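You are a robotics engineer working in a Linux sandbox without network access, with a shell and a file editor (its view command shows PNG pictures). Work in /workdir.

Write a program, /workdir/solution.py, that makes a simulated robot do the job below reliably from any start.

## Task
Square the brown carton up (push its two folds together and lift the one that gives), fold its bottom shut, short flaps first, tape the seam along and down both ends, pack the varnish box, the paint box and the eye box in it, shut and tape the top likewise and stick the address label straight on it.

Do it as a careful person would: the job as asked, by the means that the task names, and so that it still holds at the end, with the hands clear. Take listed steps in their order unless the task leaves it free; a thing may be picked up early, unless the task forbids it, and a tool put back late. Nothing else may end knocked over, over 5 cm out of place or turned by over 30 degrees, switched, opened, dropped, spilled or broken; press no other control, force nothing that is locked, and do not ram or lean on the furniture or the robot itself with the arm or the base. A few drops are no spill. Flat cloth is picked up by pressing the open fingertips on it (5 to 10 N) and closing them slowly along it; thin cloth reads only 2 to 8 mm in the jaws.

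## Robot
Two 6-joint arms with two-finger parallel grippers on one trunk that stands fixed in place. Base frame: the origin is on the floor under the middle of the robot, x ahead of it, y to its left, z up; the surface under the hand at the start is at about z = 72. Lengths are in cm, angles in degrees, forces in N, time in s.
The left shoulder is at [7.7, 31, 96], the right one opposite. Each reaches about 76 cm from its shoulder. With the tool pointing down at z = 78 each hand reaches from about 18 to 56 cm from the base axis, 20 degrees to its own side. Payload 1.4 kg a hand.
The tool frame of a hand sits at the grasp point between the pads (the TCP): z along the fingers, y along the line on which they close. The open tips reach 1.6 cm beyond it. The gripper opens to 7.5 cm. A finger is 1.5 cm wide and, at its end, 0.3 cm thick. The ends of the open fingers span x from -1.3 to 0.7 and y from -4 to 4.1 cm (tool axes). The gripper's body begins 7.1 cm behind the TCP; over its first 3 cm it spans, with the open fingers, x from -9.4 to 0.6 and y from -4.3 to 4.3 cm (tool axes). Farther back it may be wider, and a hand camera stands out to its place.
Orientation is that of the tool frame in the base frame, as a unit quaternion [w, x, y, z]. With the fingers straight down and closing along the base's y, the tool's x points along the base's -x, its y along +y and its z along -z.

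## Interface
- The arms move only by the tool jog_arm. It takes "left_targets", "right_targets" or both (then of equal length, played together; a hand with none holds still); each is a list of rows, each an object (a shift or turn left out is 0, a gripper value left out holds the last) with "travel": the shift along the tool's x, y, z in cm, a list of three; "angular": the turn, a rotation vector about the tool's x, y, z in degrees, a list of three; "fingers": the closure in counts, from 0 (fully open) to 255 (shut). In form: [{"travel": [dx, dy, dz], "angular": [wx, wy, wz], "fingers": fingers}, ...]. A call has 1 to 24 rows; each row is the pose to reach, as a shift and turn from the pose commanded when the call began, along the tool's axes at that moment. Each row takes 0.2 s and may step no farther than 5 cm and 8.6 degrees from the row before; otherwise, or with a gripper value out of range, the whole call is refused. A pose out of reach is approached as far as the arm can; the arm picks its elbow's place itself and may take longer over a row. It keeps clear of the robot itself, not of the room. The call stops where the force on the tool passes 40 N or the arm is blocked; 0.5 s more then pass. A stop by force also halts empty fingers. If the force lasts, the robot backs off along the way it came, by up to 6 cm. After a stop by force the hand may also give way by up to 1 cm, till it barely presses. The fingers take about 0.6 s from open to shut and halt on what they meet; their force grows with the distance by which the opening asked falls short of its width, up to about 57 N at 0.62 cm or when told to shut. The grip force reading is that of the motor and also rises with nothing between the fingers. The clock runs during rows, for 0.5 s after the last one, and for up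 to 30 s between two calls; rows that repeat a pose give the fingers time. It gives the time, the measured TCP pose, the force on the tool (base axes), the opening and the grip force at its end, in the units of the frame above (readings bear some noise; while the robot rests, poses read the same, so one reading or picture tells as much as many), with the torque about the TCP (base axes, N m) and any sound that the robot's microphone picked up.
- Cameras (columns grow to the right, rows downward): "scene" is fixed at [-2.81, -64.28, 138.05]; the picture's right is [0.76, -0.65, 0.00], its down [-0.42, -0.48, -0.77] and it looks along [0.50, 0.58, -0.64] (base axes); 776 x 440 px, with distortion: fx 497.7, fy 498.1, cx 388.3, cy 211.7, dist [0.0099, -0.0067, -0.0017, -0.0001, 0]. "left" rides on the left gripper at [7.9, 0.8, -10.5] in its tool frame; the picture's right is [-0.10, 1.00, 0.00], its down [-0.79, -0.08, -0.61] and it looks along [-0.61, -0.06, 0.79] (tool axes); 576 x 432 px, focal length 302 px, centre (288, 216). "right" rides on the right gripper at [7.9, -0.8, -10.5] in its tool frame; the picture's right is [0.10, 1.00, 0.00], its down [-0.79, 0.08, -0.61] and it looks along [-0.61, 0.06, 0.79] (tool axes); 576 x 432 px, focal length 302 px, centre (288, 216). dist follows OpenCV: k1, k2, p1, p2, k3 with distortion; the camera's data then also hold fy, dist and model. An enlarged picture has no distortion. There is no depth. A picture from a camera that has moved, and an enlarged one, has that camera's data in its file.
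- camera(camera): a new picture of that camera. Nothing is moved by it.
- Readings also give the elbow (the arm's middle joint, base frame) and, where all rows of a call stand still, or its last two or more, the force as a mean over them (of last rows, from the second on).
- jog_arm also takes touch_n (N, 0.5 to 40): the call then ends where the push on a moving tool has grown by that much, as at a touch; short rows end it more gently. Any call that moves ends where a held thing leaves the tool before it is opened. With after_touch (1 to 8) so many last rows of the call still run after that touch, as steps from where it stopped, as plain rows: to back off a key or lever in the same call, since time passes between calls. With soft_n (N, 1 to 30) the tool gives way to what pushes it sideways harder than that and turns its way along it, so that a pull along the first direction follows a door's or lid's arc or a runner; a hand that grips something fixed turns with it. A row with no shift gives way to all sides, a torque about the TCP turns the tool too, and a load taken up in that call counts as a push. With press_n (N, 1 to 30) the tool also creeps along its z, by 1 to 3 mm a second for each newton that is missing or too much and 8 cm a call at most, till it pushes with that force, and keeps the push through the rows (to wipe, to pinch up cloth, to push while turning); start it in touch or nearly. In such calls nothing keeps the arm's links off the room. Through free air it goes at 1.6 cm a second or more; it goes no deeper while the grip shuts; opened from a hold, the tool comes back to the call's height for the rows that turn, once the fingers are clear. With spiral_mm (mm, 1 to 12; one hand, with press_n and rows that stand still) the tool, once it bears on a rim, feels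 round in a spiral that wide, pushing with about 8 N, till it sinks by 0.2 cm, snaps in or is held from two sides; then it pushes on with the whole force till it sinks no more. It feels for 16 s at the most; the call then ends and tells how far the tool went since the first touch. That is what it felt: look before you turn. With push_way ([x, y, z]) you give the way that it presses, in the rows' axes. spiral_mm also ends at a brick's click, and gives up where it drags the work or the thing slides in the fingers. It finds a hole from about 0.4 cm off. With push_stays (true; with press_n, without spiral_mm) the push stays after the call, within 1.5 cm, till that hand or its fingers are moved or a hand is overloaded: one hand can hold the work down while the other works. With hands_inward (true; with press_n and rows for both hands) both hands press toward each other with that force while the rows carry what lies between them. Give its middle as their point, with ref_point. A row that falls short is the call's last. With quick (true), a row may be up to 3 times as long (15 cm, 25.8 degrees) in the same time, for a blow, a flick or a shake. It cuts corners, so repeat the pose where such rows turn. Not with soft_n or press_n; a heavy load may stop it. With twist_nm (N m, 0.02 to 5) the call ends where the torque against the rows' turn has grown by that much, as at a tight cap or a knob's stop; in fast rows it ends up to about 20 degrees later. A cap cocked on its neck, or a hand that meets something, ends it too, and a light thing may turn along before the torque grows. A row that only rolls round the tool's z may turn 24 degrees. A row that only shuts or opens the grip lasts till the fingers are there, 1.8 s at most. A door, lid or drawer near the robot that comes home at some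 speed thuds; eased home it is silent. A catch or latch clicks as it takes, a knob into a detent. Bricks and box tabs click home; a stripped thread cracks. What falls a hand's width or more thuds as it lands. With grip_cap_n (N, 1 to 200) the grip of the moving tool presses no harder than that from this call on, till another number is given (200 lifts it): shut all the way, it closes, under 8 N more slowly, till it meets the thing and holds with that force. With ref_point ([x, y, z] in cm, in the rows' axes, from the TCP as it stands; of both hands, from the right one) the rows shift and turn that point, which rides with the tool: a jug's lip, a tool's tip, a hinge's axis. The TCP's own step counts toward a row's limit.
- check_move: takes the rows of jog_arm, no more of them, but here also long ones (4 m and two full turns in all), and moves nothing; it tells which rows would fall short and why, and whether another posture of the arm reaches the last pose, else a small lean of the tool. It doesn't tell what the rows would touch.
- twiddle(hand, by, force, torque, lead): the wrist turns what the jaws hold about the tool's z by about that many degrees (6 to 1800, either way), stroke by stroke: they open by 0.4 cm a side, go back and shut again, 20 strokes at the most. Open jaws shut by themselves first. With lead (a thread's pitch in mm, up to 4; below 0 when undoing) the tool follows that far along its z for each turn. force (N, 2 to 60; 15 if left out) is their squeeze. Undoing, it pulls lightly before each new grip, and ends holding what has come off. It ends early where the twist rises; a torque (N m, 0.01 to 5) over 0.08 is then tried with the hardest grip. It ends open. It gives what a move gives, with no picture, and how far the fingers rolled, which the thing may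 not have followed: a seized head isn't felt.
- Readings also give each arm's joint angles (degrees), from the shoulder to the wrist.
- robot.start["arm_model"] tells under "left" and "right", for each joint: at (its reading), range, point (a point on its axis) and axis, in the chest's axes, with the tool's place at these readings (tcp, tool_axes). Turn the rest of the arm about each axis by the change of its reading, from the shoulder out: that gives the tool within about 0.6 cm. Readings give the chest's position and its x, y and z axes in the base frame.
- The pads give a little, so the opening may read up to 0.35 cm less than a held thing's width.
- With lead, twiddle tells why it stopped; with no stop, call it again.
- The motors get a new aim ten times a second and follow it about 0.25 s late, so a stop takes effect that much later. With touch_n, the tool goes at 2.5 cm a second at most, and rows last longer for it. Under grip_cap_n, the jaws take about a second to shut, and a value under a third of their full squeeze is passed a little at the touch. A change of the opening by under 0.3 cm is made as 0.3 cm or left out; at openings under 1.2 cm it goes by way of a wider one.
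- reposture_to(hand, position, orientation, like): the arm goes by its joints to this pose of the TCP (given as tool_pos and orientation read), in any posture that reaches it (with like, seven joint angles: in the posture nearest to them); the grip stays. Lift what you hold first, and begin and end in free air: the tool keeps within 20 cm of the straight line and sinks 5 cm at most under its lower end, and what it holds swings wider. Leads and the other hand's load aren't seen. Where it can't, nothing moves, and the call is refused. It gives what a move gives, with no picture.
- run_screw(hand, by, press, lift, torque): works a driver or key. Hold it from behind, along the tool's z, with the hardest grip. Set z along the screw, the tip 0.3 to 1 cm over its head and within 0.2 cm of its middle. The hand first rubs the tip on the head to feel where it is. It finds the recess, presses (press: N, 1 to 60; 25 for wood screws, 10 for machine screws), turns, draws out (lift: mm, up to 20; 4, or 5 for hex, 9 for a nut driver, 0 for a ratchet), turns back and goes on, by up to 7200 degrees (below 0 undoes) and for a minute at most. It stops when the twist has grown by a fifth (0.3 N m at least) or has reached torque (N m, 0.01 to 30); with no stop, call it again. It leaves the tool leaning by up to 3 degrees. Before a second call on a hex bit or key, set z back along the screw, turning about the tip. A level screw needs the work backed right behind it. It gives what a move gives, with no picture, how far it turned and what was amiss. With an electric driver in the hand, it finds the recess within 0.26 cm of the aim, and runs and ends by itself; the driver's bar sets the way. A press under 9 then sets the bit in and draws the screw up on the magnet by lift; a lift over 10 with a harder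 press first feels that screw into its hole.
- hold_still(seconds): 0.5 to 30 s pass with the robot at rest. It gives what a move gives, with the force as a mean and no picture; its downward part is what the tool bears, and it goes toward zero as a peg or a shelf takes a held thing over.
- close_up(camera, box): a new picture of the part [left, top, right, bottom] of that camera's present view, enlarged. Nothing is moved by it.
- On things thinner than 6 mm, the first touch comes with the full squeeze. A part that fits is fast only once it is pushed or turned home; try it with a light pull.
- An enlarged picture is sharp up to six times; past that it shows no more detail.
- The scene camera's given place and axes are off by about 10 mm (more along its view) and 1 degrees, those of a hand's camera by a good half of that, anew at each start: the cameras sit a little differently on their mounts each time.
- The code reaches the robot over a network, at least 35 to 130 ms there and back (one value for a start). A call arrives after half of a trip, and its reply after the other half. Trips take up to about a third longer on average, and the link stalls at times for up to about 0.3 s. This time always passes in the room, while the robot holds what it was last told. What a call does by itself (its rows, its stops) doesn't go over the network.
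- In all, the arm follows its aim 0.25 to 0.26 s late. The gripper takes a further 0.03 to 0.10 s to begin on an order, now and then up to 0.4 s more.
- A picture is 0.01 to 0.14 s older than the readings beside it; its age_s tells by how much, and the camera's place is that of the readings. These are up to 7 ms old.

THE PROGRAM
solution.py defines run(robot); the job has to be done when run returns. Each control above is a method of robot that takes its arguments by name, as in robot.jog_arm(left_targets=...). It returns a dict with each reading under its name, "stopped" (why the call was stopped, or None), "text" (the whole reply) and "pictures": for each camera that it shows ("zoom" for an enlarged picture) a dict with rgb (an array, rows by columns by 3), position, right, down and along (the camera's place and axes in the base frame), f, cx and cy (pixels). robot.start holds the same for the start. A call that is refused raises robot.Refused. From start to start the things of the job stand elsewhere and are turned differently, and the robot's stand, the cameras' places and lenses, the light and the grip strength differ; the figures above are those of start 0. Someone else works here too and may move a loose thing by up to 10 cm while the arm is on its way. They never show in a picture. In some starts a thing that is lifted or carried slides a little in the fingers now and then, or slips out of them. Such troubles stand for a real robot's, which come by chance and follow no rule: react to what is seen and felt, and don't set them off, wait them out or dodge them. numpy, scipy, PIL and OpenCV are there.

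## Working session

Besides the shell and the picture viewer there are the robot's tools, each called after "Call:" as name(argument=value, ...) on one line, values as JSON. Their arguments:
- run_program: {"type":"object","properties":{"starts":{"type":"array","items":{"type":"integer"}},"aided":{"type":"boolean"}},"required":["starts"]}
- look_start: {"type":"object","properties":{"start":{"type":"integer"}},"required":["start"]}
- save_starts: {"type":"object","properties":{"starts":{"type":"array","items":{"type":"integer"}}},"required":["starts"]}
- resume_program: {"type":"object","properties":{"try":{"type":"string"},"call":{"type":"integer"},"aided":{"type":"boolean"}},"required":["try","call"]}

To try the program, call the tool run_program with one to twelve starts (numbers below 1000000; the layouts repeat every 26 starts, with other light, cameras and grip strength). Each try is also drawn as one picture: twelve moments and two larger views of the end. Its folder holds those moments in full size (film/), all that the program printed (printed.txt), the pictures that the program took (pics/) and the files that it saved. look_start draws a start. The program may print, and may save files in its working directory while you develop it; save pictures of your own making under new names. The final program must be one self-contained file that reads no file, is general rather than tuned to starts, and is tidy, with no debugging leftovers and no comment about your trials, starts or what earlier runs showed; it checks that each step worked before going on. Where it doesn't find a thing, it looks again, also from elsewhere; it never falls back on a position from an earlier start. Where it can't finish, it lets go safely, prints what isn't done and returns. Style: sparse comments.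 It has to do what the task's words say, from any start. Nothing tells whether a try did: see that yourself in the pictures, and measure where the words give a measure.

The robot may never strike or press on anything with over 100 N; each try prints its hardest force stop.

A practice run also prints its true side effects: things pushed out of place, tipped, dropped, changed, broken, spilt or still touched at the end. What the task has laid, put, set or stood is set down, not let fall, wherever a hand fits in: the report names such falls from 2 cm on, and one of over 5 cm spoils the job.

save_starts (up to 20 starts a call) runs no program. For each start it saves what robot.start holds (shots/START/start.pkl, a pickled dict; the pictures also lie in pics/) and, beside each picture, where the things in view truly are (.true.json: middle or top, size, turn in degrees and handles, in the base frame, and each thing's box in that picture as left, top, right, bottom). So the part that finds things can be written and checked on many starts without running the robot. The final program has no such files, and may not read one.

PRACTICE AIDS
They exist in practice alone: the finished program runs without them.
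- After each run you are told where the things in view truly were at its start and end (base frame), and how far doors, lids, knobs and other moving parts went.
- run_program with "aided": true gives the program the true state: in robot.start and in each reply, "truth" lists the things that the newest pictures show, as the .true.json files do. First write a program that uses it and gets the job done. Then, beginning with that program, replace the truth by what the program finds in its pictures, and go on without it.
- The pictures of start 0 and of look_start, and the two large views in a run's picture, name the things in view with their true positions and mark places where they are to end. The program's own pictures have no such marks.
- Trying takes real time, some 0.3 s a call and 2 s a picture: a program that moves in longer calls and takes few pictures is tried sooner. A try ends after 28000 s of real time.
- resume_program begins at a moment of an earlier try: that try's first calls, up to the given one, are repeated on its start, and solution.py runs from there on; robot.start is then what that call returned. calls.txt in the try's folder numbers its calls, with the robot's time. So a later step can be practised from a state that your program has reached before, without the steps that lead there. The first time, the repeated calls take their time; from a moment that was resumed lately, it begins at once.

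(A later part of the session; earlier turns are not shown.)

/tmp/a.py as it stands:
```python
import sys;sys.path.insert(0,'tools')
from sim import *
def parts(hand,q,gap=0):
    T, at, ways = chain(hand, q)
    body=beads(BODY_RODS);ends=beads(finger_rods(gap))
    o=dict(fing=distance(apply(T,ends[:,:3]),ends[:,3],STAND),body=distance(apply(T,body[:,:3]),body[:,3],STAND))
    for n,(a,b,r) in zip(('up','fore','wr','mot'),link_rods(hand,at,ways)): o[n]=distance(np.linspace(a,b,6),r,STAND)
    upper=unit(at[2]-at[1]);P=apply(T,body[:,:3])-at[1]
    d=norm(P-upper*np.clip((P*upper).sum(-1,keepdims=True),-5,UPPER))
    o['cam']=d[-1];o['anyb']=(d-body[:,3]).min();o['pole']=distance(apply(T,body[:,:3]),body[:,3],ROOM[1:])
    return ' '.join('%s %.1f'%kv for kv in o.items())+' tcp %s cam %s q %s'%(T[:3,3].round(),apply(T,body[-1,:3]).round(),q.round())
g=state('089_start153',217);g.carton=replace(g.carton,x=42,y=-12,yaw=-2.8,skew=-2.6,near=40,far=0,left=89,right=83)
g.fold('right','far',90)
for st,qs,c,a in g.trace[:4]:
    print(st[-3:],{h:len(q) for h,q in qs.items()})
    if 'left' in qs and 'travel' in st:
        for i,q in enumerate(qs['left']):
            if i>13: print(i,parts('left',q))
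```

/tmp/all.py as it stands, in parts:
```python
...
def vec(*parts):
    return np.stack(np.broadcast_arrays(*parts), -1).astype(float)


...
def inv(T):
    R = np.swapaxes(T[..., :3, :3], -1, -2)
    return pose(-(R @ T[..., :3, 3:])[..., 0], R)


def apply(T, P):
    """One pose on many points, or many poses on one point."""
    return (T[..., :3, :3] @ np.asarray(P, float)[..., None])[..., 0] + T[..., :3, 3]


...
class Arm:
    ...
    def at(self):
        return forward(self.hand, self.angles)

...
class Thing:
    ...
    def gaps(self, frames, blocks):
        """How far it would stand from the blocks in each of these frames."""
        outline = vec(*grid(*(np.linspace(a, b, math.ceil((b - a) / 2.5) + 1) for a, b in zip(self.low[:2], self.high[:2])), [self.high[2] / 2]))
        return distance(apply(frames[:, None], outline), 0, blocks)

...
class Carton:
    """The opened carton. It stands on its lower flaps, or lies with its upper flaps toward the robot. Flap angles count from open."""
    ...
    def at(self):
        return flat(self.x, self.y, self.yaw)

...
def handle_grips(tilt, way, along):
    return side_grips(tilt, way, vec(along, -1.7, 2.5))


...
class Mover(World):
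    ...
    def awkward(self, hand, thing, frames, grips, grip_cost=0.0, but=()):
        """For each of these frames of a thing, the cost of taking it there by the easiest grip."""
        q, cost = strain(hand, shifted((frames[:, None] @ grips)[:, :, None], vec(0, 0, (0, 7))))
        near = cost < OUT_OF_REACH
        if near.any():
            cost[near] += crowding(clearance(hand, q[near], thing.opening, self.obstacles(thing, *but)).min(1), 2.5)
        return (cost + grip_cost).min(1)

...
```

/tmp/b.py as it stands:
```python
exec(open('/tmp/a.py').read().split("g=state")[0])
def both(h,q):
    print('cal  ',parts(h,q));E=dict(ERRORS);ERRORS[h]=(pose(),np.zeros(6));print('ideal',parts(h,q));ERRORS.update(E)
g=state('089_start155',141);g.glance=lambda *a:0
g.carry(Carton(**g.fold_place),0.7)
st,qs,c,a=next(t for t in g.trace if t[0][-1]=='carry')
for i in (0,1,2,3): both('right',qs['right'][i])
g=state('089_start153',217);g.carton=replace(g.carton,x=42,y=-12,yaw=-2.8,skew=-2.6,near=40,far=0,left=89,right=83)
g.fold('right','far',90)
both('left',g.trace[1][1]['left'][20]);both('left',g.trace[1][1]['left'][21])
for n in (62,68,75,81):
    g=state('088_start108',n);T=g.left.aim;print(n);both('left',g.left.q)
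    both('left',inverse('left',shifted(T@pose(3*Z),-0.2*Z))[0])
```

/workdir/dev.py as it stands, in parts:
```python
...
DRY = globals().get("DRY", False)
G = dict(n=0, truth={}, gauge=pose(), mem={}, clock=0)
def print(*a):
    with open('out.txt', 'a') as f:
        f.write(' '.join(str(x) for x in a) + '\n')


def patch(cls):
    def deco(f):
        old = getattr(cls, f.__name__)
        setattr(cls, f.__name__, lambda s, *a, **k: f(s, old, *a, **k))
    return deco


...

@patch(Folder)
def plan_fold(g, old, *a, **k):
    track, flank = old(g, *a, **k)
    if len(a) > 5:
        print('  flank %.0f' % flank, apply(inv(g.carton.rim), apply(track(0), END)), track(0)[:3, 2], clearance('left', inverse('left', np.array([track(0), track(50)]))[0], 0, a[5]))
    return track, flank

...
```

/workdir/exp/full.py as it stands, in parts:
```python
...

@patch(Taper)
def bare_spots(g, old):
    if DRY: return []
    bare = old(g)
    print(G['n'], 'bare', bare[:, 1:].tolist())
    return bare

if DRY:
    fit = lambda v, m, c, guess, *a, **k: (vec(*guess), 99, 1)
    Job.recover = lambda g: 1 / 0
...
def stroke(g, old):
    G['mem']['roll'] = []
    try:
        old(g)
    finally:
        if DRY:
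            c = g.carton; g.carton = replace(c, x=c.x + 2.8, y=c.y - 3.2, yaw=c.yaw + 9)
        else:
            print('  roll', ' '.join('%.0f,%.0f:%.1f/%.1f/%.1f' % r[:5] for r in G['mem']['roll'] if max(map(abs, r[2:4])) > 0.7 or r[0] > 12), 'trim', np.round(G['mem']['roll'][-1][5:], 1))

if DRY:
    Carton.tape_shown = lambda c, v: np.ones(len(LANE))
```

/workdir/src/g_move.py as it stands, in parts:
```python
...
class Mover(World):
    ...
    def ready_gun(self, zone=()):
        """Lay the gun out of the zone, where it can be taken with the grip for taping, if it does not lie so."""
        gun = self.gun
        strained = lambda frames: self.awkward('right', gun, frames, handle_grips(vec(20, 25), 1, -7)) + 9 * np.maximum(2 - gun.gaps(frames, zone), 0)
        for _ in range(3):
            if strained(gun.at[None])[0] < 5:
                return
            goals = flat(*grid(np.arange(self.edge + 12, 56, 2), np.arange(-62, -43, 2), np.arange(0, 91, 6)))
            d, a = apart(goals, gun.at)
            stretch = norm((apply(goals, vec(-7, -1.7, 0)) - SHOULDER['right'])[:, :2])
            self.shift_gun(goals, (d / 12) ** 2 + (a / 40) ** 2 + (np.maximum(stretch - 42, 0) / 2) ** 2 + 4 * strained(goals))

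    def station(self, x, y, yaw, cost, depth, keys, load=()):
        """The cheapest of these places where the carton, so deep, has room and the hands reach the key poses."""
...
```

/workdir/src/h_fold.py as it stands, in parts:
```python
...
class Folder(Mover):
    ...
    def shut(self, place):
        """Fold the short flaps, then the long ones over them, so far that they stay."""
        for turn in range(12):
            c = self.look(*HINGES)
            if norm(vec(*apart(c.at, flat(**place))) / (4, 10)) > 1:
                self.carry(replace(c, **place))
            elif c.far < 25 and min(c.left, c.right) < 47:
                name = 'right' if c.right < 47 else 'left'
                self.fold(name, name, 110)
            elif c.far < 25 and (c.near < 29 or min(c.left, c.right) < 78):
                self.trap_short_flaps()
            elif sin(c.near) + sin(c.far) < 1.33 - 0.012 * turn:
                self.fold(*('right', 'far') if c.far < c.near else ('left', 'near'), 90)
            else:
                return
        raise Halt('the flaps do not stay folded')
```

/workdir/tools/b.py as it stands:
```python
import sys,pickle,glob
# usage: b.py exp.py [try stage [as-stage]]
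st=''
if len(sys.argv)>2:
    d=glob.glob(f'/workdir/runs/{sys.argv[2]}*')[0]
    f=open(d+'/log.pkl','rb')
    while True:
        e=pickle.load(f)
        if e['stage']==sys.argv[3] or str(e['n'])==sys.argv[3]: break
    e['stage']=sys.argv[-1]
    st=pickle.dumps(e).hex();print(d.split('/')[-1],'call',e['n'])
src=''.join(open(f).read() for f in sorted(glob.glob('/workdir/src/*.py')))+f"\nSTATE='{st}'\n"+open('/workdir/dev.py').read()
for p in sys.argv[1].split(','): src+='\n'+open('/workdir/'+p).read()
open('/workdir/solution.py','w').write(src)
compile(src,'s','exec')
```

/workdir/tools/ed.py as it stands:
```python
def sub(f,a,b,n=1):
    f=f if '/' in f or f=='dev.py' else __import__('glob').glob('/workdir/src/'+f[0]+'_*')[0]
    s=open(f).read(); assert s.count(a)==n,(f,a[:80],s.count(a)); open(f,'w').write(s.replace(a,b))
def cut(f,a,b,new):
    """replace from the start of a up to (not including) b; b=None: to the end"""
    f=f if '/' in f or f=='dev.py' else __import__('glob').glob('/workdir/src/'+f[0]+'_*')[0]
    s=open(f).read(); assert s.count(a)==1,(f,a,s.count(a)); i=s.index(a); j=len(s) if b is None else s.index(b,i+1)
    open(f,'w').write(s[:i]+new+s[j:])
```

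```bash
cd /workdir && cat > /tmp/e4.py <<'EOF'
from ed import *
sub('h', "< 1.33 - 0.012 * turn:", "< (1.28 if turn < 7 else 1.2):")
sub('exp/full.py', "if DRY:\n    Carton.tape_shown", """if DRY:
    @patch(Folder)
    def fold(g, old, hand, name, end):
        old(g, hand, name, end)
        if name == 'far': g.carton = replace(g.carton, near=33, far=43)
    Carton.tape_shown""")
EOF
PYTHONPATH=tools python3 /tmp/e4.py && python3 tools/b.py exp/full.py && time python3 tools/dry.py all > /tmp/dry_all.txt 2>&1; grep -v slide /tmp/dry_all.txt | cut -c1-170 | head -120
```

```text
--- 0 calls 620 rows 4905 pics 159 cpu 23
  score 16 ['right'] ['fold', 'plan_backing'] 7 [3.4 1.1] z [-0.14  0.24 -0.96] x [0.19 0.96 0.21]
  score 16 ['right'] ['f', 'carry'] 9 [5.4 5.4 5.4 5.4 5.4 5.4 5.4 5.4] z [ 0.28  0.83 -0.48] x [-0.31 -0.39 -0.87]
  score 23 ['right'] ['f', 'pick'] 11 [5.4 5.4 5.4 5.4 4.3 1.  0.5 0.5] z [ 0.08 -0.04 -1.  ] x [ 0.86 -0.5   0.09]
  score 39 ['right'] ['f', 'pick'] 8 [5.4 5.4 5.4 5.4 3.6 1.4 0.1 0.1] z [ 0.  0. -1.] x [ 0.87 -0.5   0.  ]
  score 20 ['right'] ['f', 'pick'] 9 [5.4 5.4 5.4 5.4 2.2 1.1 0.9 0.6] z [-0.09  0.15 -0.98] x [-0.49  0.85  0.17]
  score 16 ['right'] ['f', 'carry'] 10 [4.1 5.4 5.4 5.4 5.4 5.4 3.5 5.4] z [ 0.25  0.75 -0.61] x [-0.41 -0.49 -0.77]
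--- 1 calls 618 rows 4874 pics 159 cpu 25
  score 21 ['left', 'right'] ['folding_place', 'station'] 9 11 [1.8 1.8 5.4 5.4 5.4 5.4 0.6 0.3] [1.8 1.8 5.4 5.4 5.4 5.4 3.4 3.5] z [ 0.65 -0.69 -0.31] x [-0.41  0.02 -0
  score 15 ['right'] ['fold', 'plan_backing'] 2 [3.2 0.9] z [-0.2   0.35 -0.91] x [0.21 0.93 0.31]
  score 18 ['right'] ['tape', 'station'] 25 [5.4 5.4 5.4 5.4 5.4 5.4 1.6 2.6 5.4 4.8] z [ 0.7   0.57 -0.42] x [-0.39 -0.19 -0.9 ]
  score 30 ['right'] ['f', 'pick'] 23 [5.4 4.6 5.4 5.4 4.3 1.  0.5 0.3] z [-0.   -0.09 -1.  ] x [-0.   -1.    0.09]
  score 47 ['right'] ['f', 'pick'] 12 [ 5.4  3.2  5.4  5.4  3.6  1.4  0.1 -0.1] z [ 0.  0. -1.] x [-0.5  -0.87  0.  ]
  score 22 ['right'] ['f', 'pick'] 21 [5.4 5.4 5.4 5.4 2.9 0.8 0.5 0.5] z [ 0.08 -0.04 -1.  ] x [ 0.86 -0.5   0.09]
  score 369 ['right'] ['tape', 'station'] 25 [ 5.4  5.4  5.4  5.4  5.4  5.4  5.4 -2.8  5.4  5.4] z [ 0.72  0.55 -0.42] x [-0.39 -0.18 -0.9 ]
  score 68 ['right'] ['f', 'carry'] 7 [ 0.6  2.6  5.4  5.4  5.4  4.8 -1.7  4.8] z [ 0.26  0.8  -0.54] x [-0.42 -0.41 -0.81]
--- 2 calls 620 rows 4912 pics 152 cpu 22
  score 24 ['left', 'right'] ['square_up', 'opening_place'] 17 2 [ 0.1 -0.1  4.9  1.8  1.8] [5.4 1.2 5.4 5.4 1.8 1.8] z [ 0.11 -0.43 -0.9 ] x [-0.99 -0.17 -0.05]
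  score 97 ['right'] ['f', 'pick'] 3 [5.4 4.8 5.4 5.4 5.4] z [ 0.5   0.03 -0.87] x [-0.86 -0.05 -0.5 ]
  score 93 ['right'] ['f', 'pick'] 8 [5.4 5.4 5.4 5.4 5.4] z [ 0.31  0.14 -0.94] x [0.86 0.38 0.34]
  score 93 ['right'] ['f', 'pick'] 8 [5.4 5.4 5.4 5.4 5.4] z [ 0.31  0.14 -0.94] x [0.86 0.38 0.34]
  score 16 ['left'] ['views_of', 'gaze'] 53 [2.7] z [ 0.51 -0.58 -0.63] x [ 0.11  0.77 -0.63]
  score 19 ['left'] ['plan_fold', 'plan_fold'] 14 [5.4 5.4 2.8 1.2 0.6 5.3] z [ 0.26 -0.46 -0.85] x [-0.42  0.73 -0.53]
  score 17 ['right'] ['fold', 'plan_backing'] 11 [3.  0.8] z [ 0.    0.74 -0.67] x [-0.17 -0.66 -0.73]
  score 16 ['right'] ['f', 'carry'] 8 [5.4 5.4 5.4 5.4 5.4 5.4 5.4 5.4] z [ 0.32  0.89 -0.33] x [-0.21 -0.27 -0.94]
  score 23 ['right'] ['f', 'pick'] 6 [5.4 5.  5.4 5.4 4.3 1.  0.5 0.5] z [ 0.08 -0.04 -1.  ] x [ 0.86 -0.5   0.09]
  score 39 ['right'] ['f', 'pick'] 18 [5.4 4.5 5.4 5.4 3.6 1.4 0.1 0.1] z [ 0.  0. -1.] x [ 0.87 -0.5   0.  ]
  score 16 ['right'] ['f', 'pick'] 9 [5.4 5.4 5.4 5.4 2.2 1.1 0.9 0.8] z [ 0.15 -0.09 -0.98] x [ 0.85 -0.49  0.17]
  score 16 ['right'] ['f', 'carry'] 10 [3.2 4.1 4.1 4.1 4.1 3.  3.2 3. ] z [ 0.29  0.85 -0.45] x [-0.29 -0.37 -0.88]
--- 3 calls 620 rows 4949 pics 153 cpu 21
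  score 22 ['right'] ['fold', 'plan_backing'] 5 [2.8 2.2] z [ 0.    0.28 -0.96] x [-1.  0. -0.]
  score 16 ['right'] ['f', 'carry'] 7 [4.2 5.4 5.4 5.4 5.4 5.4 4.2 5.4] z [ 0.3   0.86 -0.42] x [-0.27 -0.35 -0.9 ]
  score 25 ['right'] ['f', 'pick'] 10 [2.9 2.5 3.2 5.4 4.3 1.  0.5 0.4] z [-0.04  0.08 -1.  ] x [-0.5   0.86  0.09]
  score 39 ['right'] ['f', 'pick'] 13 [5.3 4.2 4.6 5.4 3.6 1.4 0.1 0.1] z [ 0.  0. -1.] x [ 0.87 -0.5   0.  ]
  score 21 ['right'] ['f', 'pick'] 10 [5.4 5.2 5.4 5.4 2.2 1.1 0.9 0.6] z [ 0.15 -0.09 -0.98] x [ 0.85 -0.49  0.17]
  score 59 ['right'] ['f', 'carry'] 2 [-1.   0.   3.9  5.4  5.4  4.6 -0.4  4.6] z [ 0.26  0.8  -0.53] x [-0.34 -0.44 -0.83]
--- 4 calls 627 rows 5049 pics 153 cpu 23
  score 21 ['left', 'right'] ['square_up', 'opening_place'] 7 21 [-0.1  0.2  5.   1.8  0.3] [4.8 0.4 5.4 5.4 1.8 1.8] z [ 0.09 -0.43 -0.9 ] x [-0.99 -0.1  -0.05]
  score 16 ['right'] ['f', 'carry'] 11 [5.4 5.4 5.4 5.4 5.4 5.4 5.4 5.4] z [ 0.18  0.7  -0.69] x [-0.44 -0.57 -0.69]
  score 23 ['right'] ['f', 'pick'] 21 [5.4 5.4 5.4 5.4 4.3 1.  0.5 0.5] z [-0.   -0.09 -1.  ] x [-0.   -1.    0.09]
  score 39 ['right'] ['f', 'pick'] 10 [5.4 2.8 5.4 5.4 3.6 1.4 0.1 0.1] z [ 0.  0. -1.] x [-0.5   0.87  0.  ]
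  score 22 ['right'] ['f', 'pick'] 8 [4.3 5.4 5.4 5.4 2.9 0.8 0.5 0.5] z [ 0.09  0.   -1.  ] x [1.   0.   0.09]
  score 16 ['right'] ['f', 'carry'] 11 [5.  5.4 5.4 5.4 5.4 5.4 2.6 5.4] z [ 0.26  0.77 -0.59] x [-0.4  -0.47 -0.79]
--- 5 calls 598 rows 4658 pics 153 cpu 20
  score 16 ['right'] ['f', 'carry'] 9 [5.4 5.4 5.4 5.4 5.4 5.4 5.4 5.4] z [ 0.28  0.83 -0.48] x [-0.31 -0.39 -0.87]
  score 23 ['right'] ['f', 'pick'] 12 [4.7 4.3 5.  5.4 4.3 1.  0.5 0.5] z [-0.04  0.08 -1.  ] x [-0.5   0.86  0.09]
  score 39 ['right'] ['f', 'pick'] 8 [5.4 3.6 5.4 5.4 3.6 1.4 0.1 0.1] z [ 0.  0. -1.] x [-0.5   0.87  0.  ]
  score 18 ['right'] ['f', 'pick'] 20 [5.4 5.4 5.4 5.4 2.2 1.1 0.9 0.7] z [ 0.15 -0.09 -0.98] x [ 0.85 -0.49  0.17]
  score 20 ['right'] ['f', 'carry'] 2 [4.8 5.4 5.4 5.4 5.4 3.7 4.8 4.6] z [ 0.26  0.8  -0.53] x [-0.34 -0.44 -0.83]
--- 6 calls 608 rows 4739 pics 153 cpu 21
  score 22 ['right'] ['fold', 'plan_backing'] 5 [2.8 2.2] z [ 0.    0.28 -0.96] x [-1.  0. -0.]
  score 16 ['right'] ['f', 'carry'] 6 [5.4 5.4 5.4 5.4 5.4 5.4 5.4 5.4] z [ 0.3   0.86 -0.42] x [-0.27 -0.35 -0.9 ]
  score 25 ['right'] ['f', 'pick'] 16 [5.  3.4 4.6 5.4 4.3 1.  0.5 0.4] z [ 0.08 -0.04 -1.  ] x [ 0.86 -0.5   0.09]
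  score 39 ['right'] ['f', 'pick'] 11 [5.4 5.4 5.4 5.4 3.6 1.4 0.1 0.1] z [ 0.  0. -1.] x [ 0.87 -0.5   0.  ]
  score 21 ['right'] ['f', 'pick'] 10 [3.9 4.7 4.7 5.4 2.2 1.1 0.9 0.6] z [-0.09  0.15 -0.98] x [-0.49  0.85  0.17]
  score 16 ['right'] ['f', 'carry'] 7 [4.2 5.2 5.2 5.2 5.2 4.  4.  4. ] z [ 0.27  0.82 -0.51] x [-0.33 -0.42 -0.85]
--- 7 calls 615 rows 4885 pics 153 cpu 20
  score 15 ['right'] ['fold', 'plan_backing'] 15 [3.3 1.1] z [ 0.    0.53 -0.85] x [-0.17 -0.84 -0.52]
  score 16 ['right'] ['f', 'carry'] 9 [4.2 5.3 5.4 5.4 5.4 5.4 4.2 5.4] z [ 0.3   0.86 -0.42] x [-0.27 -0.35 -0.9 ]
  score 23 ['right'] ['f', 'pick'] 19 [1.5 1.6 1.6 5.4 4.3 1.  0.5 0.5] z [-0.08  0.04 -1.  ] x [-0.86  0.5   0.09]
  score 39 ['right'] ['f', 'pick'] 15 [3.4 2.8 3.3 5.4 3.6 1.4 0.1 0.1] z [ 0.  0. -1.] x [-1.  0.  0.]
  score 20 ['right'] ['f', 'pick'] 13 [2.2 2.9 2.9 5.4 2.2 1.1 0.9 0.6] z [-0.09  0.15 -0.98] x [-0.49  0.85  0.17]
  score 20 ['right'] ['f', 'carry'] 3 [0.6 1.5 1.9 5.4 5.4 5.4 0.6 5.4] z [ 0.22  0.76 -0.61] x [-0.4  -0.51 -0.77]
--- 8 calls 629 rows 4898 pics 155 cpu 23
  score 21 ['right'] ['fold', 'plan_backing'] 8 [2.8 2.2] z [ 0.    0.28 -0.96] x [-1.  0. -0.]
  score 16 ['right'] ['f', 'carry'] 6 [5.4 5.4 5.4 5.4 5.4 5.4 5.4 5.4] z [ 0.31  0.87 -0.39] x [-0.25 -0.32 -0.91]
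  score 24 ['right'] ['f', 'pick'] 5 [5.4 3.7 5.4 5.4 4.3 1.  0.5 0.5] z [-0.09  0.   -1.  ] x [-1.    0.    0.09]
  score 39 ['right'] ['f', 'pick'] 10 [5.4 3.2 5.4 5.4 3.6 1.4 0.1 0.1] z [ 0.  0. -1.] x [-0.87 -0.5   0.  ]
  score 18 ['right'] ['f', 'pick'] 7 [4.  5.4 5.4 5.4 2.2 1.1 0.9 0.7] z [ 0.17 -0.   -0.98] x [ 0.98 -0.    0.17]
  score 16 ['right'] ['f', 'carry'] 8 [3.7 4.7 4.7 4.7 4.7 1.5 3.7 3.1] z [ 0.28  0.83 -0.48] x [-0.31 -0.39 -0.87]
--- 9 calls 614 rows 5062 pics 148 cpu 22
  score 17 ['right'] ['f', 'carry'] 5 [4.4 5.4 5.4 5.4 5.4 5.4 5.2 5.4] z [ 0.3   0.86 -0.42] x [-0.27 -0.35 -0.9 ]
  score 24 ['right'] ['f', 'pick'] 10 [5.4 4.2 5.4 5.4 4.3 1.  0.5 0.5] z [-0.   -0.09 -1.  ] x [-0.   -1.    0.09]
  score 39 ['right'] ['f', 'pick'] 9 [4.4 3.1 4.1 5.4 3.6 1.4 0.1 0.1] z [ 0.  0. -1.] x [-0.5   0.87  0.  ]
  score 20 ['right'] ['f', 'pick'] 8 [4.  5.4 5.4 5.4 2.2 1.1 0.9 0.6] z [ 0.17  0.   -0.98] x [0.98 0.   0.17]
  score 22 ['right'] ['f', 'carry'] 2 [0.6 1.3 3.6 5.4 5.4 5.4 2.1 5.4] z [ 0.23  0.77 -0.59] x [-0.38 -0.49 -0.79]
--- 10 calls 608 rows 4725 pics 153 cpu 24
  score 22 ['right'] ['fold', 'plan_backing'] 5 [2.8 2.2] z [ 0.    0.28 -0.96] x [-1.  0. -0.]
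  score 25 ['right'] ['f', 'pick'] 10 [5.4 5.4 5.4 5.4 4.3 1.  0.5 0.4] z [-0.08  0.04 -1.  ] x [-0.86  0.5   0.09]
  score 39 ['right'] ['f', 'pick'] 18 [4.2 2.9 3.4 5.4 3.6 1.4 0.1 0.1] z [ 0.  0. -1.] x [ 0.5  -0.87  0.  ]
  score 21 ['right'] ['f', 'pick'] 8 [1.9 2.7 2.7 5.4 2.2 1.1 0.9 0.6] z [-0.09  0.15 -0.98] x [-0.49  0.85  0.17]
  score 12 ['right'] ['tape', 'station'] 27 [5.4 5.4 5.4 5.4 5.4 5.4 5.4 1.2 5.4 5.4] z [ 0.66  0.62 -0.42] x [-0.37 -0.22 -0.9 ]
  score 16 ['right'] ['f', 'carry'] 8 [1.1 2.  4.3 5.4 5.4 5.4 1.1 5.4] z [ 0.23  0.73 -0.64] x [-0.43 -0.51 -0.74]
--- 11 calls 625 rows 4934 pics 159 cpu 23
  score 24 ['right'] ['f', 'pick'] 10 [5.4 3.1 5.4 5.4 4.3 1.  0.5 0.5] z [-0.04  0.08 -1.  ] x [-0.5   0.86  0.09]
  score 39 ['right'] ['f', 'pick'] 7 [5.4 5.4 5.4 5.4 3.6 1.4 0.1 0.1] z [ 0.  0. -1.] x [-0.87  0.5   0.  ]
  score 20 ['right'] ['f', 'pick'] 10 [5.4 2.5 5.4 5.4 2.2 1.1 0.9 0.6] z [-0.09  0.15 -0.98] x [-0.49  0.85  0.17]
  score 20 ['right'] ['tape', 'station'] 27 [5.4 5.4 5.4 5.4 5.4 5.4 5.4 1.2 5.4 5.4] z [ 0.66  0.62 -0.42] x [-0.37 -0.22 -0.9 ]
  score 16 ['right'] ['f', 'carry'] 10 [3.7 5.4 5.4 5.4 5.4 5.4 1.2 5.4] z [ 0.25  0.75 -0.61] x [-0.41 -0.49 -0.77]
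--- 12 calls 600 rows 4729 pics 151 cpu 23
  score 15 ['right'] ['fold', 'plan_backing'] 1 [3.2 0.9] z [-0.2   0.35 -0.91] x [0.21 0.93 0.31]
  score 16 ['right'] ['f', 'carry'] 6 [4.6 5.4 5.4 5.4 5.4 5.4 5.1 5.4] z [ 0.3   0.86 -0.42] x [-0.27 -0.35 -0.9 ]
  score 26 ['right'] ['f', 'pick'] 12 [5.4 2.3 5.4 5.4 4.3 1.  0.5 0.4] z [-0.07  0.06 -1.  ] x [-0.76  0.64  0.09]
  score 39 ['right'] ['f', 'pick'] 7 [5.4 4.3 5.4 5.4 3.6 1.4 0.1 0.1] z [ 0.  0. -1.] x [ 0.87 -0.5   0.  ]
  score 21 ['right'] ['f', 'pick'] 10 [5.4 5.4 5.4 5.4 2.2 1.1 0.9 0.6] z [-0.09  0.15 -0.98] x [-0.49  0.85  0.17]
  score 20 ['right'] ['f', 'carry'] 4 [0.5 2.7 5.4 5.4 5.4 5.1 1.5 5.1] z [ 0.25  0.79 -0.56] x [-0.36 -0.46 -0.81]
--- 13 calls 601 rows 4470 pics 153 cpu 23
  score 22 ['right'] ['fold', 'plan_backing'] 5 [2.8 2.2] z [ 0.    0.28 -0.96] x [-1.  0. -0.]
  score 25 ['right'] ['f', 'pick'] 29 [5.4 3.1 5.4 5.4 4.3 1.  0.5 0.4] z [ 0.08 -0.04 -1.  ] x [ 0.86 -0.5   0.09]
  score 39 ['right'] ['f', 'pick'] 10 [5.4 5.4 5.4 5.4 3.6 1.4 0.1 0.1] z [ 0.  0. -1.] x [ 0.87 -0.5   0.  ]
  score 21 ['right'] ['f', 'pick'] 9 [3.9 4.7 4.7 5.4 2.2 1.1 0.9 0.6] z [-0.09  0.15 -0.98] x [-0.49  0.85  0.17]
  score 17 ['right'] ['tape', 'station'] 24 [5.4 5.4 5.4 5.4 5.4 5.4 5.4 2.4 5.4 5.4] z [ 0.68  0.6  -0.42] x [-0.38 -0.2  -0.9 ]
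  score 18 ['right'] ['f', 'carry'] 4 [1.1 2.  4.1 5.4 5.4 5.4 1.1 5.4] z [ 0.26  0.72 -0.64] x [-0.45 -0.5  -0.74]
--- 14 calls 612 rows 4716 pics 155 cpu 26
  score 43 ['left', 'right'] ['square_up', 'opening_place'] 6 17 [-0.9 -0.3  3.6  1.8  1.8] [4.5 0.4 5.4 5.4 1.8 1.8] z [ 0.08 -0.43 -0.9 ] x [-0.99 -0.09 -0.05]
  score 22 ['right'] ['fold', 'plan_backing'] 5 [2.8 2.2] z [ 0.    0.28 -0.96] x [-1.  0. -0.]
  score 16 ['right'] ['f', 'carry'] 9 [5.4 5.4 5.4 5.4 5.4 5.4 5.4 5.4] z [ 0.21  0.74 -0.64] x [-0.41 -0.53 -0.74]
  score 25 ['right'] ['f', 'pick'] 8 [4.3 5.4 5.4 5.4 4.3 1.  0.5 0.4] z [ 0.09 -0.   -1.  ] x [ 1.   -0.    0.09]
  score 39 ['right'] ['f', 'pick'] 7 [5.4 5.4 5.4 5.4 3.6 1.4 0.1 0.1] z [ 0.  0. -1.] x [-0.87  0.5   0.  ]
  score 21 ['right'] ['f', 'pick'] 10 [3.9 4.3 4.6 5.4 2.2 1.1 0.9 0.6] z [-0.09  0.15 -0.98] x [-0.49  0.85  0.17]
  score 16 ['right'] ['f', 'carry'] 8 [1.1 2.1 5.  5.4 5.4 5.4 2.  5.4] z [ 0.23  0.73 -0.64] x [-0.43 -0.51 -0.74]
--- 15 calls 598 rows 4842 pics 148 cpu 21
  score 21 ['right'] ['fold', 'plan_backing'] 6 [1.8 0.6] z [ 0.    0.53 -0.85] x [-0.17 -0.84 -0.52]
  score 21 ['right'] ['fold', 'plan_backing'] 6 [1.8 0.6] z [ 0.    0.53 -0.85] x [-0.17 -0.84 -0.52]
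  score 21 ['right'] ['fold', 'plan_backing'] 6 [1.8 0.6] z [ 0.    0.53 -0.85] x [-0.17 -0.84 -0.52]
  score 16 ['right'] ['f', 'carry'] 8 [2.1 4.2 5.4 5.4 5.4 5.4 2.2 5.4] z [ 0.33  0.9  -0.3 ] x [-0.19 -0.24 -0.95]
  score 30 ['right'] ['f', 'pick'] 2 [1.9 2.1 2.1 5.4 4.3 1.  0.5 0.4] z [-0.04  0.08 -1.  ] x [-0.5   0.86  0.09]
  score 41 ['right'] ['f', 'pick'] 15 [4.5 3.2 3.7 5.4 3.6 1.4 0.1 0.1] z [ 0.  0. -1.] x [ 0.87 -0.5   0.  ]
  score 22 ['right'] ['f', 'pick'] 7 [5.4 5.4 5.4 5.4 2.2 1.1 0.9 0.5] z [ 0.15 -0.09 -0.98] x [ 0.85 -0.49  0.17]
  score 18 ['right'] ['fold', 'plan_backing'] 5 [3.  0.5] z [-0.14  0.24 -0.96] x [0.19 0.96 0.21]
real	4m56.202s
user	9m36.759s
sys	0m7.104s
```

```bash
cd /workdir && grep -B0 "^---\|TROUBLE\|CRASH\|HALT\|lack\|score [0-9][0-9][0-9]\|score [5-9][0-9] " /tmp/dry_all.txt | grep -v "^--$" | awk '/^---/{h=$2; next}{print h, $0}' | cut -c1-170
```

```text
1   score 369 ['right'] ['tape', 'station'] 25 [ 5.4  5.4  5.4  5.4  5.4  5.4  5.4 -2.8  5.4  5.4] z [ 0.72  0.55 -0.42] x [-0.39 -0.18 -0.9 ]
1   score 68 ['right'] ['f', 'carry'] 7 [ 0.6  2.6  5.4  5.4  5.4  4.8 -1.7  4.8] z [ 0.26  0.8  -0.54] x [-0.42 -0.41 -0.81]
2   score 97 ['right'] ['f', 'pick'] 3 [5.4 4.8 5.4 5.4 5.4] z [ 0.5   0.03 -0.87] x [-0.86 -0.05 -0.5 ]
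2   score 93 ['right'] ['f', 'pick'] 8 [5.4 5.4 5.4 5.4 5.4] z [ 0.31  0.14 -0.94] x [0.86 0.38 0.34]
2   score 93 ['right'] ['f', 'pick'] 8 [5.4 5.4 5.4 5.4 5.4] z [ 0.31  0.14 -0.94] x [0.86 0.38 0.34]
3   score 59 ['right'] ['f', 'carry'] 2 [-1.   0.   3.9  5.4  5.4  4.6 -0.4  4.6] z [ 0.26  0.8  -0.53] x [-0.34 -0.44 -0.83]
```

```bash
cd /workdir && python3 tools/dry.py 2 v | sed -n 1,40p | cut -c1-150; grep -n "pick tape gun" runs/079_start80/out.txt | head
```

```text
--- 2 calls 620 rows 4912 pics 152 cpu 23
== survey call 0 t 0
== square call 0 t 0
  score 24 ['left', 'right'] ['square_up', 'opening_place'] 17 2 [ 0.1 -0.1  4.9  1.8  1.8] [5.4 1.2 5.4 5.4 1.8 1.8] z [ 0.11 -0.43 -0.9 ] x [-0.99 -
3 > pick right tape gun
  score 97 ['right'] ['f', 'pick'] 3 [5.4 4.8 5.4 5.4 5.4] z [ 0.5   0.03 -0.87] x [-0.86 -0.05 -0.5 ]
9 > release right [ 54.5 -62. ]
13 > pick right tape gun
  score 93 ['right'] ['f', 'pick'] 8 [5.4 5.4 5.4 5.4 5.4] z [ 0.31  0.14 -0.94] x [0.86 0.38 0.34]
20 > release right [ 54.5 -62. ]
24 > pick right tape gun
  score 93 ['right'] ['f', 'pick'] 8 [5.4 5.4 5.4 5.4 5.4] z [ 0.31  0.14 -0.94] x [0.86 0.38 0.34]
30 > release right [ 54.5 -62. ]
34 > slide flat carton [ 41.6 -32.1] {'right': array([[  0., -11.,   1.],
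       [ -4., -11.,   1.]]), 'left': array([[ 0., 11.,  1.],
       [-4., 11.,  1.]])}
  score 16 ['left'] ['views_of', 'gaze'] 53 [2.7] z [ 0.51 -0.58 -0.63] x [ 0.11  0.77 -0.63]
45 > open_flat 20
== stand call 72 t 0
72 > carry (43.0 -19.0) yaw -6.0 skew 0.0 n0 f0 l0 r0 0.7
== seal1 call 85 t 0
87 > fold right right 110
106 > fold left left 110
  score 19 ['left'] ['plan_fold', 'plan_fold'] 14 [5.4 5.4 2.8 1.2 0.6 5.3] z [ 0.26 -0.46 -0.85] x [-0.42  0.73 -0.53]
122 > trap_short_flaps
  flank 53 [-9.54  3.    6.62] [-0.   -0.64 -0.77] [5.31 0.89]
141 > fold right far 90
157 > fold left near 90
  score 17 ['right'] ['fold', 'plan_backing'] 11 [3.  0.8] z [ 0.    0.74 -0.67] x [-0.17 -0.66 -0.73]
  tape place 45.5 -20.0 43.0
173 > carry (45.5 -20.0) yaw 43.0 skew 0.0 n48 f43 l85 r85
185 > pick right tape gun
247 > release right [ 54.5 -62. ]
254 > carry (43.0 -19.0) yaw -6.0 skew 0.0 n90 f90 l90 r90
  score 16 ['right'] ['f', 'carry'] 8 [5.4 5.4 5.4 5.4 5.4 5.4 5.4 5.4] z [ 0.32  0.89 -0.33] x [-0.21 -0.27 -0.94]
== turn call 267 t 0
267 > carry (43.0 -19.0) yaw -6.0 skew 0.0 n0 f0 l0 r0
280 > carry (43.0 -19.0) yaw -6.0 skew 0.0 n0 f0 l0 r0
== pack call 295 t 0
295 > pick left varnish box
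```

```bash
cd /workdir && cat > /tmp/e5.py <<'EOF'
from ed import *
sub('g', """        strained = lambda frames: self.awkward('right', gun, frames, handle_grips(vec(20, 25), 1, -7)) + 9 * np.maximum(2 - gun.gaps(frames, zone), 0)
        for _ in range(3):
            if strained(gun.at[None])[0] < 5:
""", """        strained = lambda frames, zone: self.awkward('right', gun, frames, handle_grips(vec(20, 25), 1, -7)) + 9 * np.maximum(2 - gun.gaps(frames, zone), 0)
        for turn in range(3):
            if strained(gun.at[None], () if turn else zone)[0] < 5:
""")
sub('g', "4 * strained(goals))\n\n    def station", "4 * strained(goals, zone))\n\n    def station")
sub('exp/full.py', "@patch(Taper)\ndef stroke(", """@patch(Taper)
def hold_shut(g, old):
    try:
        old(g)
    finally:
        print('  hold', apply(inv(g.carton.rim), g.left.tip).round(1), g.left.gap)

@patch(Taper)
def stroke(""")
sub('exp/full.py', """r[:5] for r in G['mem']['roll'] if max(map(abs, r[2:4])) > 0.7 or r[0] > 12)""", """r[:5] for r in G['mem']['roll'] if max(map(abs, r[2:5])) > 1.4 and r[1] != -5.5)""")
EOF
PYTHONPATH=tools python3 /tmp/e5.py && python3 tools/b.py exp/full.py && python3 tools/dry.py 2,13 v | grep "^---\|pick right tape\|TROUB\|CRASH\|== end" ; python3 -c "
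for s in range(156,182): print(s, s%26, end=' | ')"
```

```text
--- 2 calls 598 rows 4739 pics 148 cpu 22
3 > pick right tape gun
163 > pick right tape gun
461 > pick right tape gun
582 > pick right tape gun
== end call 598 t 0
--- 13 calls 601 rows 4470 pics 153 cpu 21
165 > pick right tape gun
176 > pick right tape gun
466 > pick right tape gun
585 > pick right tape gun
== end call 601 t 0
156 0 | 157 1 | 158 2 | 159 3 | 160 4 | 161 5 | 162 6 | 163 7 | 164 8 | 165 9 | 166 10 | 167 11 | 168 12 | 169 13 | 170 14 | 171 15 | 172 16 | 173 17 | 174 18 | 175 19 | 176 20 | 177 21 | 178 22 | 179 23 | 180 24 | 181 25 | 
```

Call:
run_program(starts=[157,158,159,161,167,169,171,172,173,174,178,180], aided=true)

```text
start 157: the program ran to its end; ended at 1580 s after 862 calls; force stops 0; side effects: none; picture: runs/093_start157/film.png
truly, at the start (base frame, cm): varnish box middle [46.6, 15.1, 74.1], turned 96.0 degrees; brown carton inside top [29.1, -14.9, 79.8], turned -90.0 degrees; paint box middle [28.1, 20.5, 73.6], turned -146.0 degrees; eye box middle [33.0, 0.7, 73.4], turned 19.0 degrees; address label middle [57.1, 8.2, 79.5], turned -68.0 degrees; brown carton left wall middle [33.6, -11.9, 72.8], turned to 2.0 degrees (shut 90.0, open 0.0); folded yellow t-shirt middle [41.5, 59.5, 75.0], turned -89.0 degrees; brown carton left top flap middle [42.1, -11.9, 72.8], turned to 0.0 degrees (shut 90.0, open 0.0); brown carton front top flap middle [42.4, -15.0, 72.2], turned to 0.0 degrees (shut 90.0, open 0.0); folded blue t-shirt middle [40.7, 59.9, 73.0], turned -91.0 degrees; brown carton left bottom flap middle [25.1, -11.8, 72.8], turned to 0.0 degrees (shut 90.0, open 0.0); brown carton back wall middle [33.4, -29.9, 73.1], turned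 to 178.0 degrees (shut 90.0, open 0.0); brown carton front bottom flap middle [24.7, -14.8, 72.2], turned to 0.0 degrees (shut 90.0, open 0.0); brown carton back top flap middle [42.3, -29.9, 73.1], turned to 0.0 degrees (shut 90.0, open 0.0); brown carton right wall middle [33.4, -32.9, 72.4], turned to 2.0 degrees (shut 90.0, open 0.0); brown carton back bottom flap middle [24.6, -29.8, 73.1], turned to 0.0 degrees (shut 90.0, open 0.0)
truly, at the end (base frame, cm): brown carton middle [47.5, -20.3, 77.2], turned -85.0 degrees; address label middle [36.6, -21.2, 82.5], turned -176.0 degrees; brown carton right top flap middle [40.4, -27.7, 81.9], turned to 89.8 degrees (shut 90.0, open 0.0); brown carton back top flap middle [36.0, -21.2, 82.3], turned to 90.1 degrees (shut 90.0, open 0.0); brown carton right wall middle [40.7, -31.5, 77.2], turned to 89.9 degrees (shut 90.0, open 0.0); brown carton back wall middle [32.2, -21.5, 77.2], turned to 90.1 degrees (shut 90.0, open 0.0); gift tray middle [20.3, 60.0, 73.7], turned -90.0 degrees; brown carton front top flap middle [43.7, -20.6, 82.3], turned to 90.1 degrees (shut 90.0, open 0.0); folded yellow t-shirt middle [41.5, 59.5, 75.0], turned -89.0 degrees; folded blue t-shirt middle [40.7, 59.9, 73.0], turned -91.0 degrees; red tape gun middle [47.1, -58.1, 74.9], turned 1.0 degrees
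truly, parts that move: brown carton left wall turns from 90 (shut) to 0 (open) degrees: 2 at the start, 2 to 135 on the way, 89.8 at the end; brown carton left top flap turns from 90 (shut) to 0 (open) degrees: 0 at the start, -0.5 to 109.1 on the way, 89.8 at the end; brown carton front top flap turns from 90 (shut) to 0 (open) degrees: 0 at the start, -2.6 to 90.3 on the way, 90.1 at the end; brown carton left bottom flap turns from 90 (shut) to 0 (open) degrees: 0 at the start, 0 to 109.2 on the way, 89.7 at the end; brown carton back wall turns from 90 (shut) to 0 (open) degrees: 178 at the start, 45 to 178 on the way, 90.1 at the end; brown carton front bottom flap turns from 90 (shut) to 0 (open) degrees: 0 at the start, -1 to 90.3 on the way, 90 at the end; brown carton back top flap turns from 90 (shut) to 0 (open) degrees: 0 at the start, -0.7 to 90.3 on the way, 90.1 at the end; brown carton right wall turns from 90 (shut) to 0 (open) degrees: 2 at the start, 2 to 135 on the way, 89.9 at the end

start 158: the program ran to its end; ended at 1532 s after 846 calls; force stops 0; side effects: none; picture: runs/093_start158/film.png
truly, at the start (base frame, cm): brown carton middle [51.1, -21.2, 72.2], turned -70.0 degrees; varnish box middle [41.7, 8.4, 74.1], turned -131.0 degrees; brown carton inside top [46.9, -22.7, 79.8], turned -70.0 degrees; paint box middle [56.0, 20.3, 73.6], turned 82.0 degrees; eye box middle [45.1, 21.2, 73.4], turned 25.0 degrees; address label middle [53.0, 3.0, 79.5], turned -104.0 degrees; gift tray middle [35.3, 55.0, 73.7], turned -90.0 degrees; brown carton left bottom flap middle [42.0, -21.3, 72.8], turned to 0.0 degrees (shut 90.0, open 0.0); brown carton front bottom flap middle [42.7, -24.2, 72.2], turned to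 0.0 degrees (shut 90.0, open 0.0); brown carton left wall middle [50.1, -18.4, 72.8], turned to 2.0 degrees (shut 90.0, open 0.0); folded yellow t-shirt middle [56.5, 54.6, 75.0], turned -89.0 degrees; brown carton left top flap middle [58.1, -15.6, 72.8], turned to 0.0 degrees (shut 90.0, open 0.0); folded blue t-shirt middle [55.7, 54.9, 73.0], turned -91.0 degrees; brown carton back bottom flap middle [47.7, -38.3, 73.1], turned to 0.0 degrees (shut 90.0, open 0.0); label feeder middle [55.6, 2.4, 75.7], turned -104.0 degrees; brown carton front top flap middle [59.4, -18.3, 72.2], turned to 0.0 degrees (shut 90.0, open 0.0)
truly, at the end (base frame, cm): brown carton middle [50.5, -20.5, 77.2], turned -98.0 degrees; address label middle [39.6, -19.8, 82.5], turned 172.0 degrees; brown carton right top flap middle [41.9, -26.3, 81.9], turned to 89.9 degrees (shut 90.0, open 0.0); brown carton right wall middle [41.4, -30.0, 77.2], turned to 89.9 degrees (shut 90.0, open 0.0); brown carton back top flap middle [39.0, -18.9, 82.3], turned to 90.2 degrees (shut 90.0, open 0.0); brown carton back wall middle [35.2, -18.4, 77.2], turned to 90.1 degrees (shut 90.0, open 0.0); brown carton front top flap middle [46.7, -20.0, 82.3], turned to 90.2 degrees (shut 90.0, open 0.0); brown carton left top flap middle [43.8, -12.7, 81.9], turned to 89.9 degrees (shut 90.0, open 0.0)
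truly, parts that move: brown carton left bottom flap turns from 90 (shut) to 0 (open) degrees: 0 at the start, 0 to 112.3 on the way, 89.7 at the end; brown carton front bottom flap turns from 90 (shut) to 0 (open) degrees: 0 at the start, -4.8 to 90.3 on the way, 90 at the end; brown carton left wall turns from 90 (shut) to 0 (open) degrees: 2 at the start, 2 to 135 on the way, 89.9 at the end; brown carton left top flap turns from 90 (shut) to 0 (open) degrees: 0 at the start, -1.8 to 114.8 on the way, 89.9 at the end; brown carton back bottom flap turns from 90 (shut) to 0 (open) degrees: 0 at the start, -3.6 to 90.3 on the way, 90 at the end; brown carton front top flap turns from 90 (shut) to 0 (open) degrees: 0 at the start, -4.4 to 90.3 on the way, 90.2 at the end; brown carton back wall turns from 90 (shut) to 0 (open) degrees: 178 at the start, 45 to 178 on the way, 90.1 at the end; brown carton back top flap turns from 90 (shut) to 0 (open) degrees: 0 at the start, -1.1 to 90.3 on the way, 90.2 at the end

start 159: the program ran to its end; ended at 1522 s after 836 calls; force stops 0; side effects: none; picture: runs/093_start159/film.png
truly, at the start (base frame, cm): brown carton middle [43.1, -11.7, 72.2], turned -78.0 degrees; varnish box middle [52.0, 23.8, 74.1], turned -13.0 degrees; brown carton inside top [38.8, -12.6, 79.8], turned -78.0 degrees; paint box middle [53.9, 9.9, 73.6], turned -84.0 degrees; eye box middle [62.4, 6.1, 73.4], turned -154.0 degrees; address label middle [64.3, 18.5, 79.5], turned -91.0 degrees; brown carton left bottom flap middle [34.2, -10.5, 72.8], turned to 0.0 degrees (shut 90.0, open 0.0); brown carton front bottom flap middle [34.4, -13.5, 72.2], turned to 0.0 degrees (shut 90.0, open 0.0); brown carton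 left wall middle [42.5, -8.8, 72.8], turned to 2.0 degrees (shut 90.0, open 0.0); brown carton back bottom flap middle [37.5, -28.2, 73.1], turned to 0.0 degrees (shut 90.0, open 0.0); brown carton right bottom flap middle [38.5, -31.1, 72.4], turned to -0.0 degrees (shut 90.0, open 0.0); brown carton back wall middle [46.2, -26.4, 73.1], turned to 178.0 degrees (shut 90.0, open 0.0); brown carton left top flap middle [50.8, -7.0, 72.8], turned to 0.0 degrees (shut 90.0, open 0.0); brown carton front top flap middle [51.8, -9.9, 72.2], turned to 0.0 degrees (shut 90.0, open 0.0); brown carton right wall middle [46.9, -29.3, 72.4], turned to 2.0 degrees (shut 90.0, open 0.0); label feeder middle [66.9, 18.4, 75.7], turned -91.0 degrees
truly, at the end (base frame, cm): brown carton middle [47.7, -15.5, 77.2], turned -97.0 degrees; address label middle [37.0, -14.5, 82.5], turned 173.0 degrees; brown carton right top flap middle [39.2, -21.4, 81.9], turned to 89.9 degrees (shut 90.0, open 0.0); brown carton right wall middle [38.7, -25.2, 77.2], turned to 89.9 degrees (shut 90.0, open 0.0); brown carton back top flap middle [36.2, -14.2, 82.3], turned to 90.2 degrees (shut 90.0, open 0.0); gift tray middle [30.3, 65.0, 73.7], turned -90.0 degrees; brown carton back wall middle [32.4, -13.7, 77.2], turned to 90.1 degrees (shut 90.0, open 0.0); brown carton front top flap middle [43.9, -15.1, 82.3], turned to 90.2 degrees (shut 90.0, open 0.0); brown carton left top flap middle [40.9, -7.8, 81.9], turned to 89.9 degrees (shut 90.0, open 0.0); red tape gun middle [52.8, -53.9, 74.9], turned 10.0 degrees
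truly, parts that move: brown carton left bottom flap turns from 90 (shut) to 0 (open) degrees: 0 at the start, 0 to 110.7 on the way, 89.7 at the end; brown carton front bottom flap turns from 90 (shut) to 0 (open) degrees: 0 at the start, -1.5 to 90.3 on the way, 90 at the end; brown carton left wall turns from 90 (shut) to 0 (open) degrees: 2 at the start, 2 to 135 on the way, 89.9 at the end; brown carton back bottom flap turns from 90 (shut) to 0 (open) degrees: 0 at the start, -0.5 to 90.3 on the way, 90 at the end; brown carton right bottom flap turns from 90 (shut) to 0 (open) degrees: -0 at the start, -0 to 108.5 on the way, 89.7 at the end; brown carton back wall turns from 90 (shut) to 0 (open) degrees: 178 at the start, 45 to 178 on the way, 90.1 at the end; brown carton left top flap turns from 90 (shut) to 0 (open) degrees: 0 at the start, -1.1 to 106.5 on the way, 89.9 at the end; brown carton front top flap turns from 90 (shut) to 0 (open) degrees: 0 at the start, -2.1 to 90.3 on the way, 90.2 at the end

start 161: the program ran to its end; ended at 1854 s after 999 calls; force stops 0; side effects: none; picture: runs/093_start161/film.png
truly, at the start (base frame, cm): brown carton middle [44.1, -30.0, 72.2], turned -92.0 degrees; varnish box middle [30.2, 0.6, 74.1], turned 90.0 degrees; brown carton inside top [39.6, -29.8, 79.8], turned -92.0 degrees; paint box middle [43.2, -6.7, 73.6], turned -99.0 degrees; eye box middle [48.9, 13.3, 73.4], turned 163.0 degrees; address label middle [55.3, 2.0, 79.5], turned -90.0 degrees; folded yellow t-shirt middle [46.5, 49.5, 75.0], turned -89.0 degrees; brown carton back bottom flap middle [34.7, -44.7, 73.1], turned to 0.0 degrees (shut 90.0, open 0.0); brown carton back wall middle [43.6, -44.9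, 73.1], turned to 178.0 degrees (shut 90.0, open 0.0); folded blue t-shirt middle [45.7, 49.9, 73.0], turned -91.0 degrees; brown carton front bottom flap middle [35.2, -29.7, 72.2], turned to 0.0 degrees (shut 90.0, open 0.0); brown carton left bottom flap middle [35.7, -26.7, 72.8], turned to 0.0 degrees (shut 90.0, open 0.0); brown carton left wall middle [44.2, -26.9, 72.8], turned to 2.0 degrees (shut 90.0, open 0.0); brown carton back top flap middle [52.5, -45.2, 73.1], turned to 0.0 degrees (shut 90.0, open 0.0); brown carton front top flap middle [52.9, -30.2, 72.2], turned to 0.0 degrees (shut 90.0, open 0.0); brown carton left top flap middle [52.6, -27.2, 72.8], turned to 0.0 degrees (shut 90.0, open 0.0)
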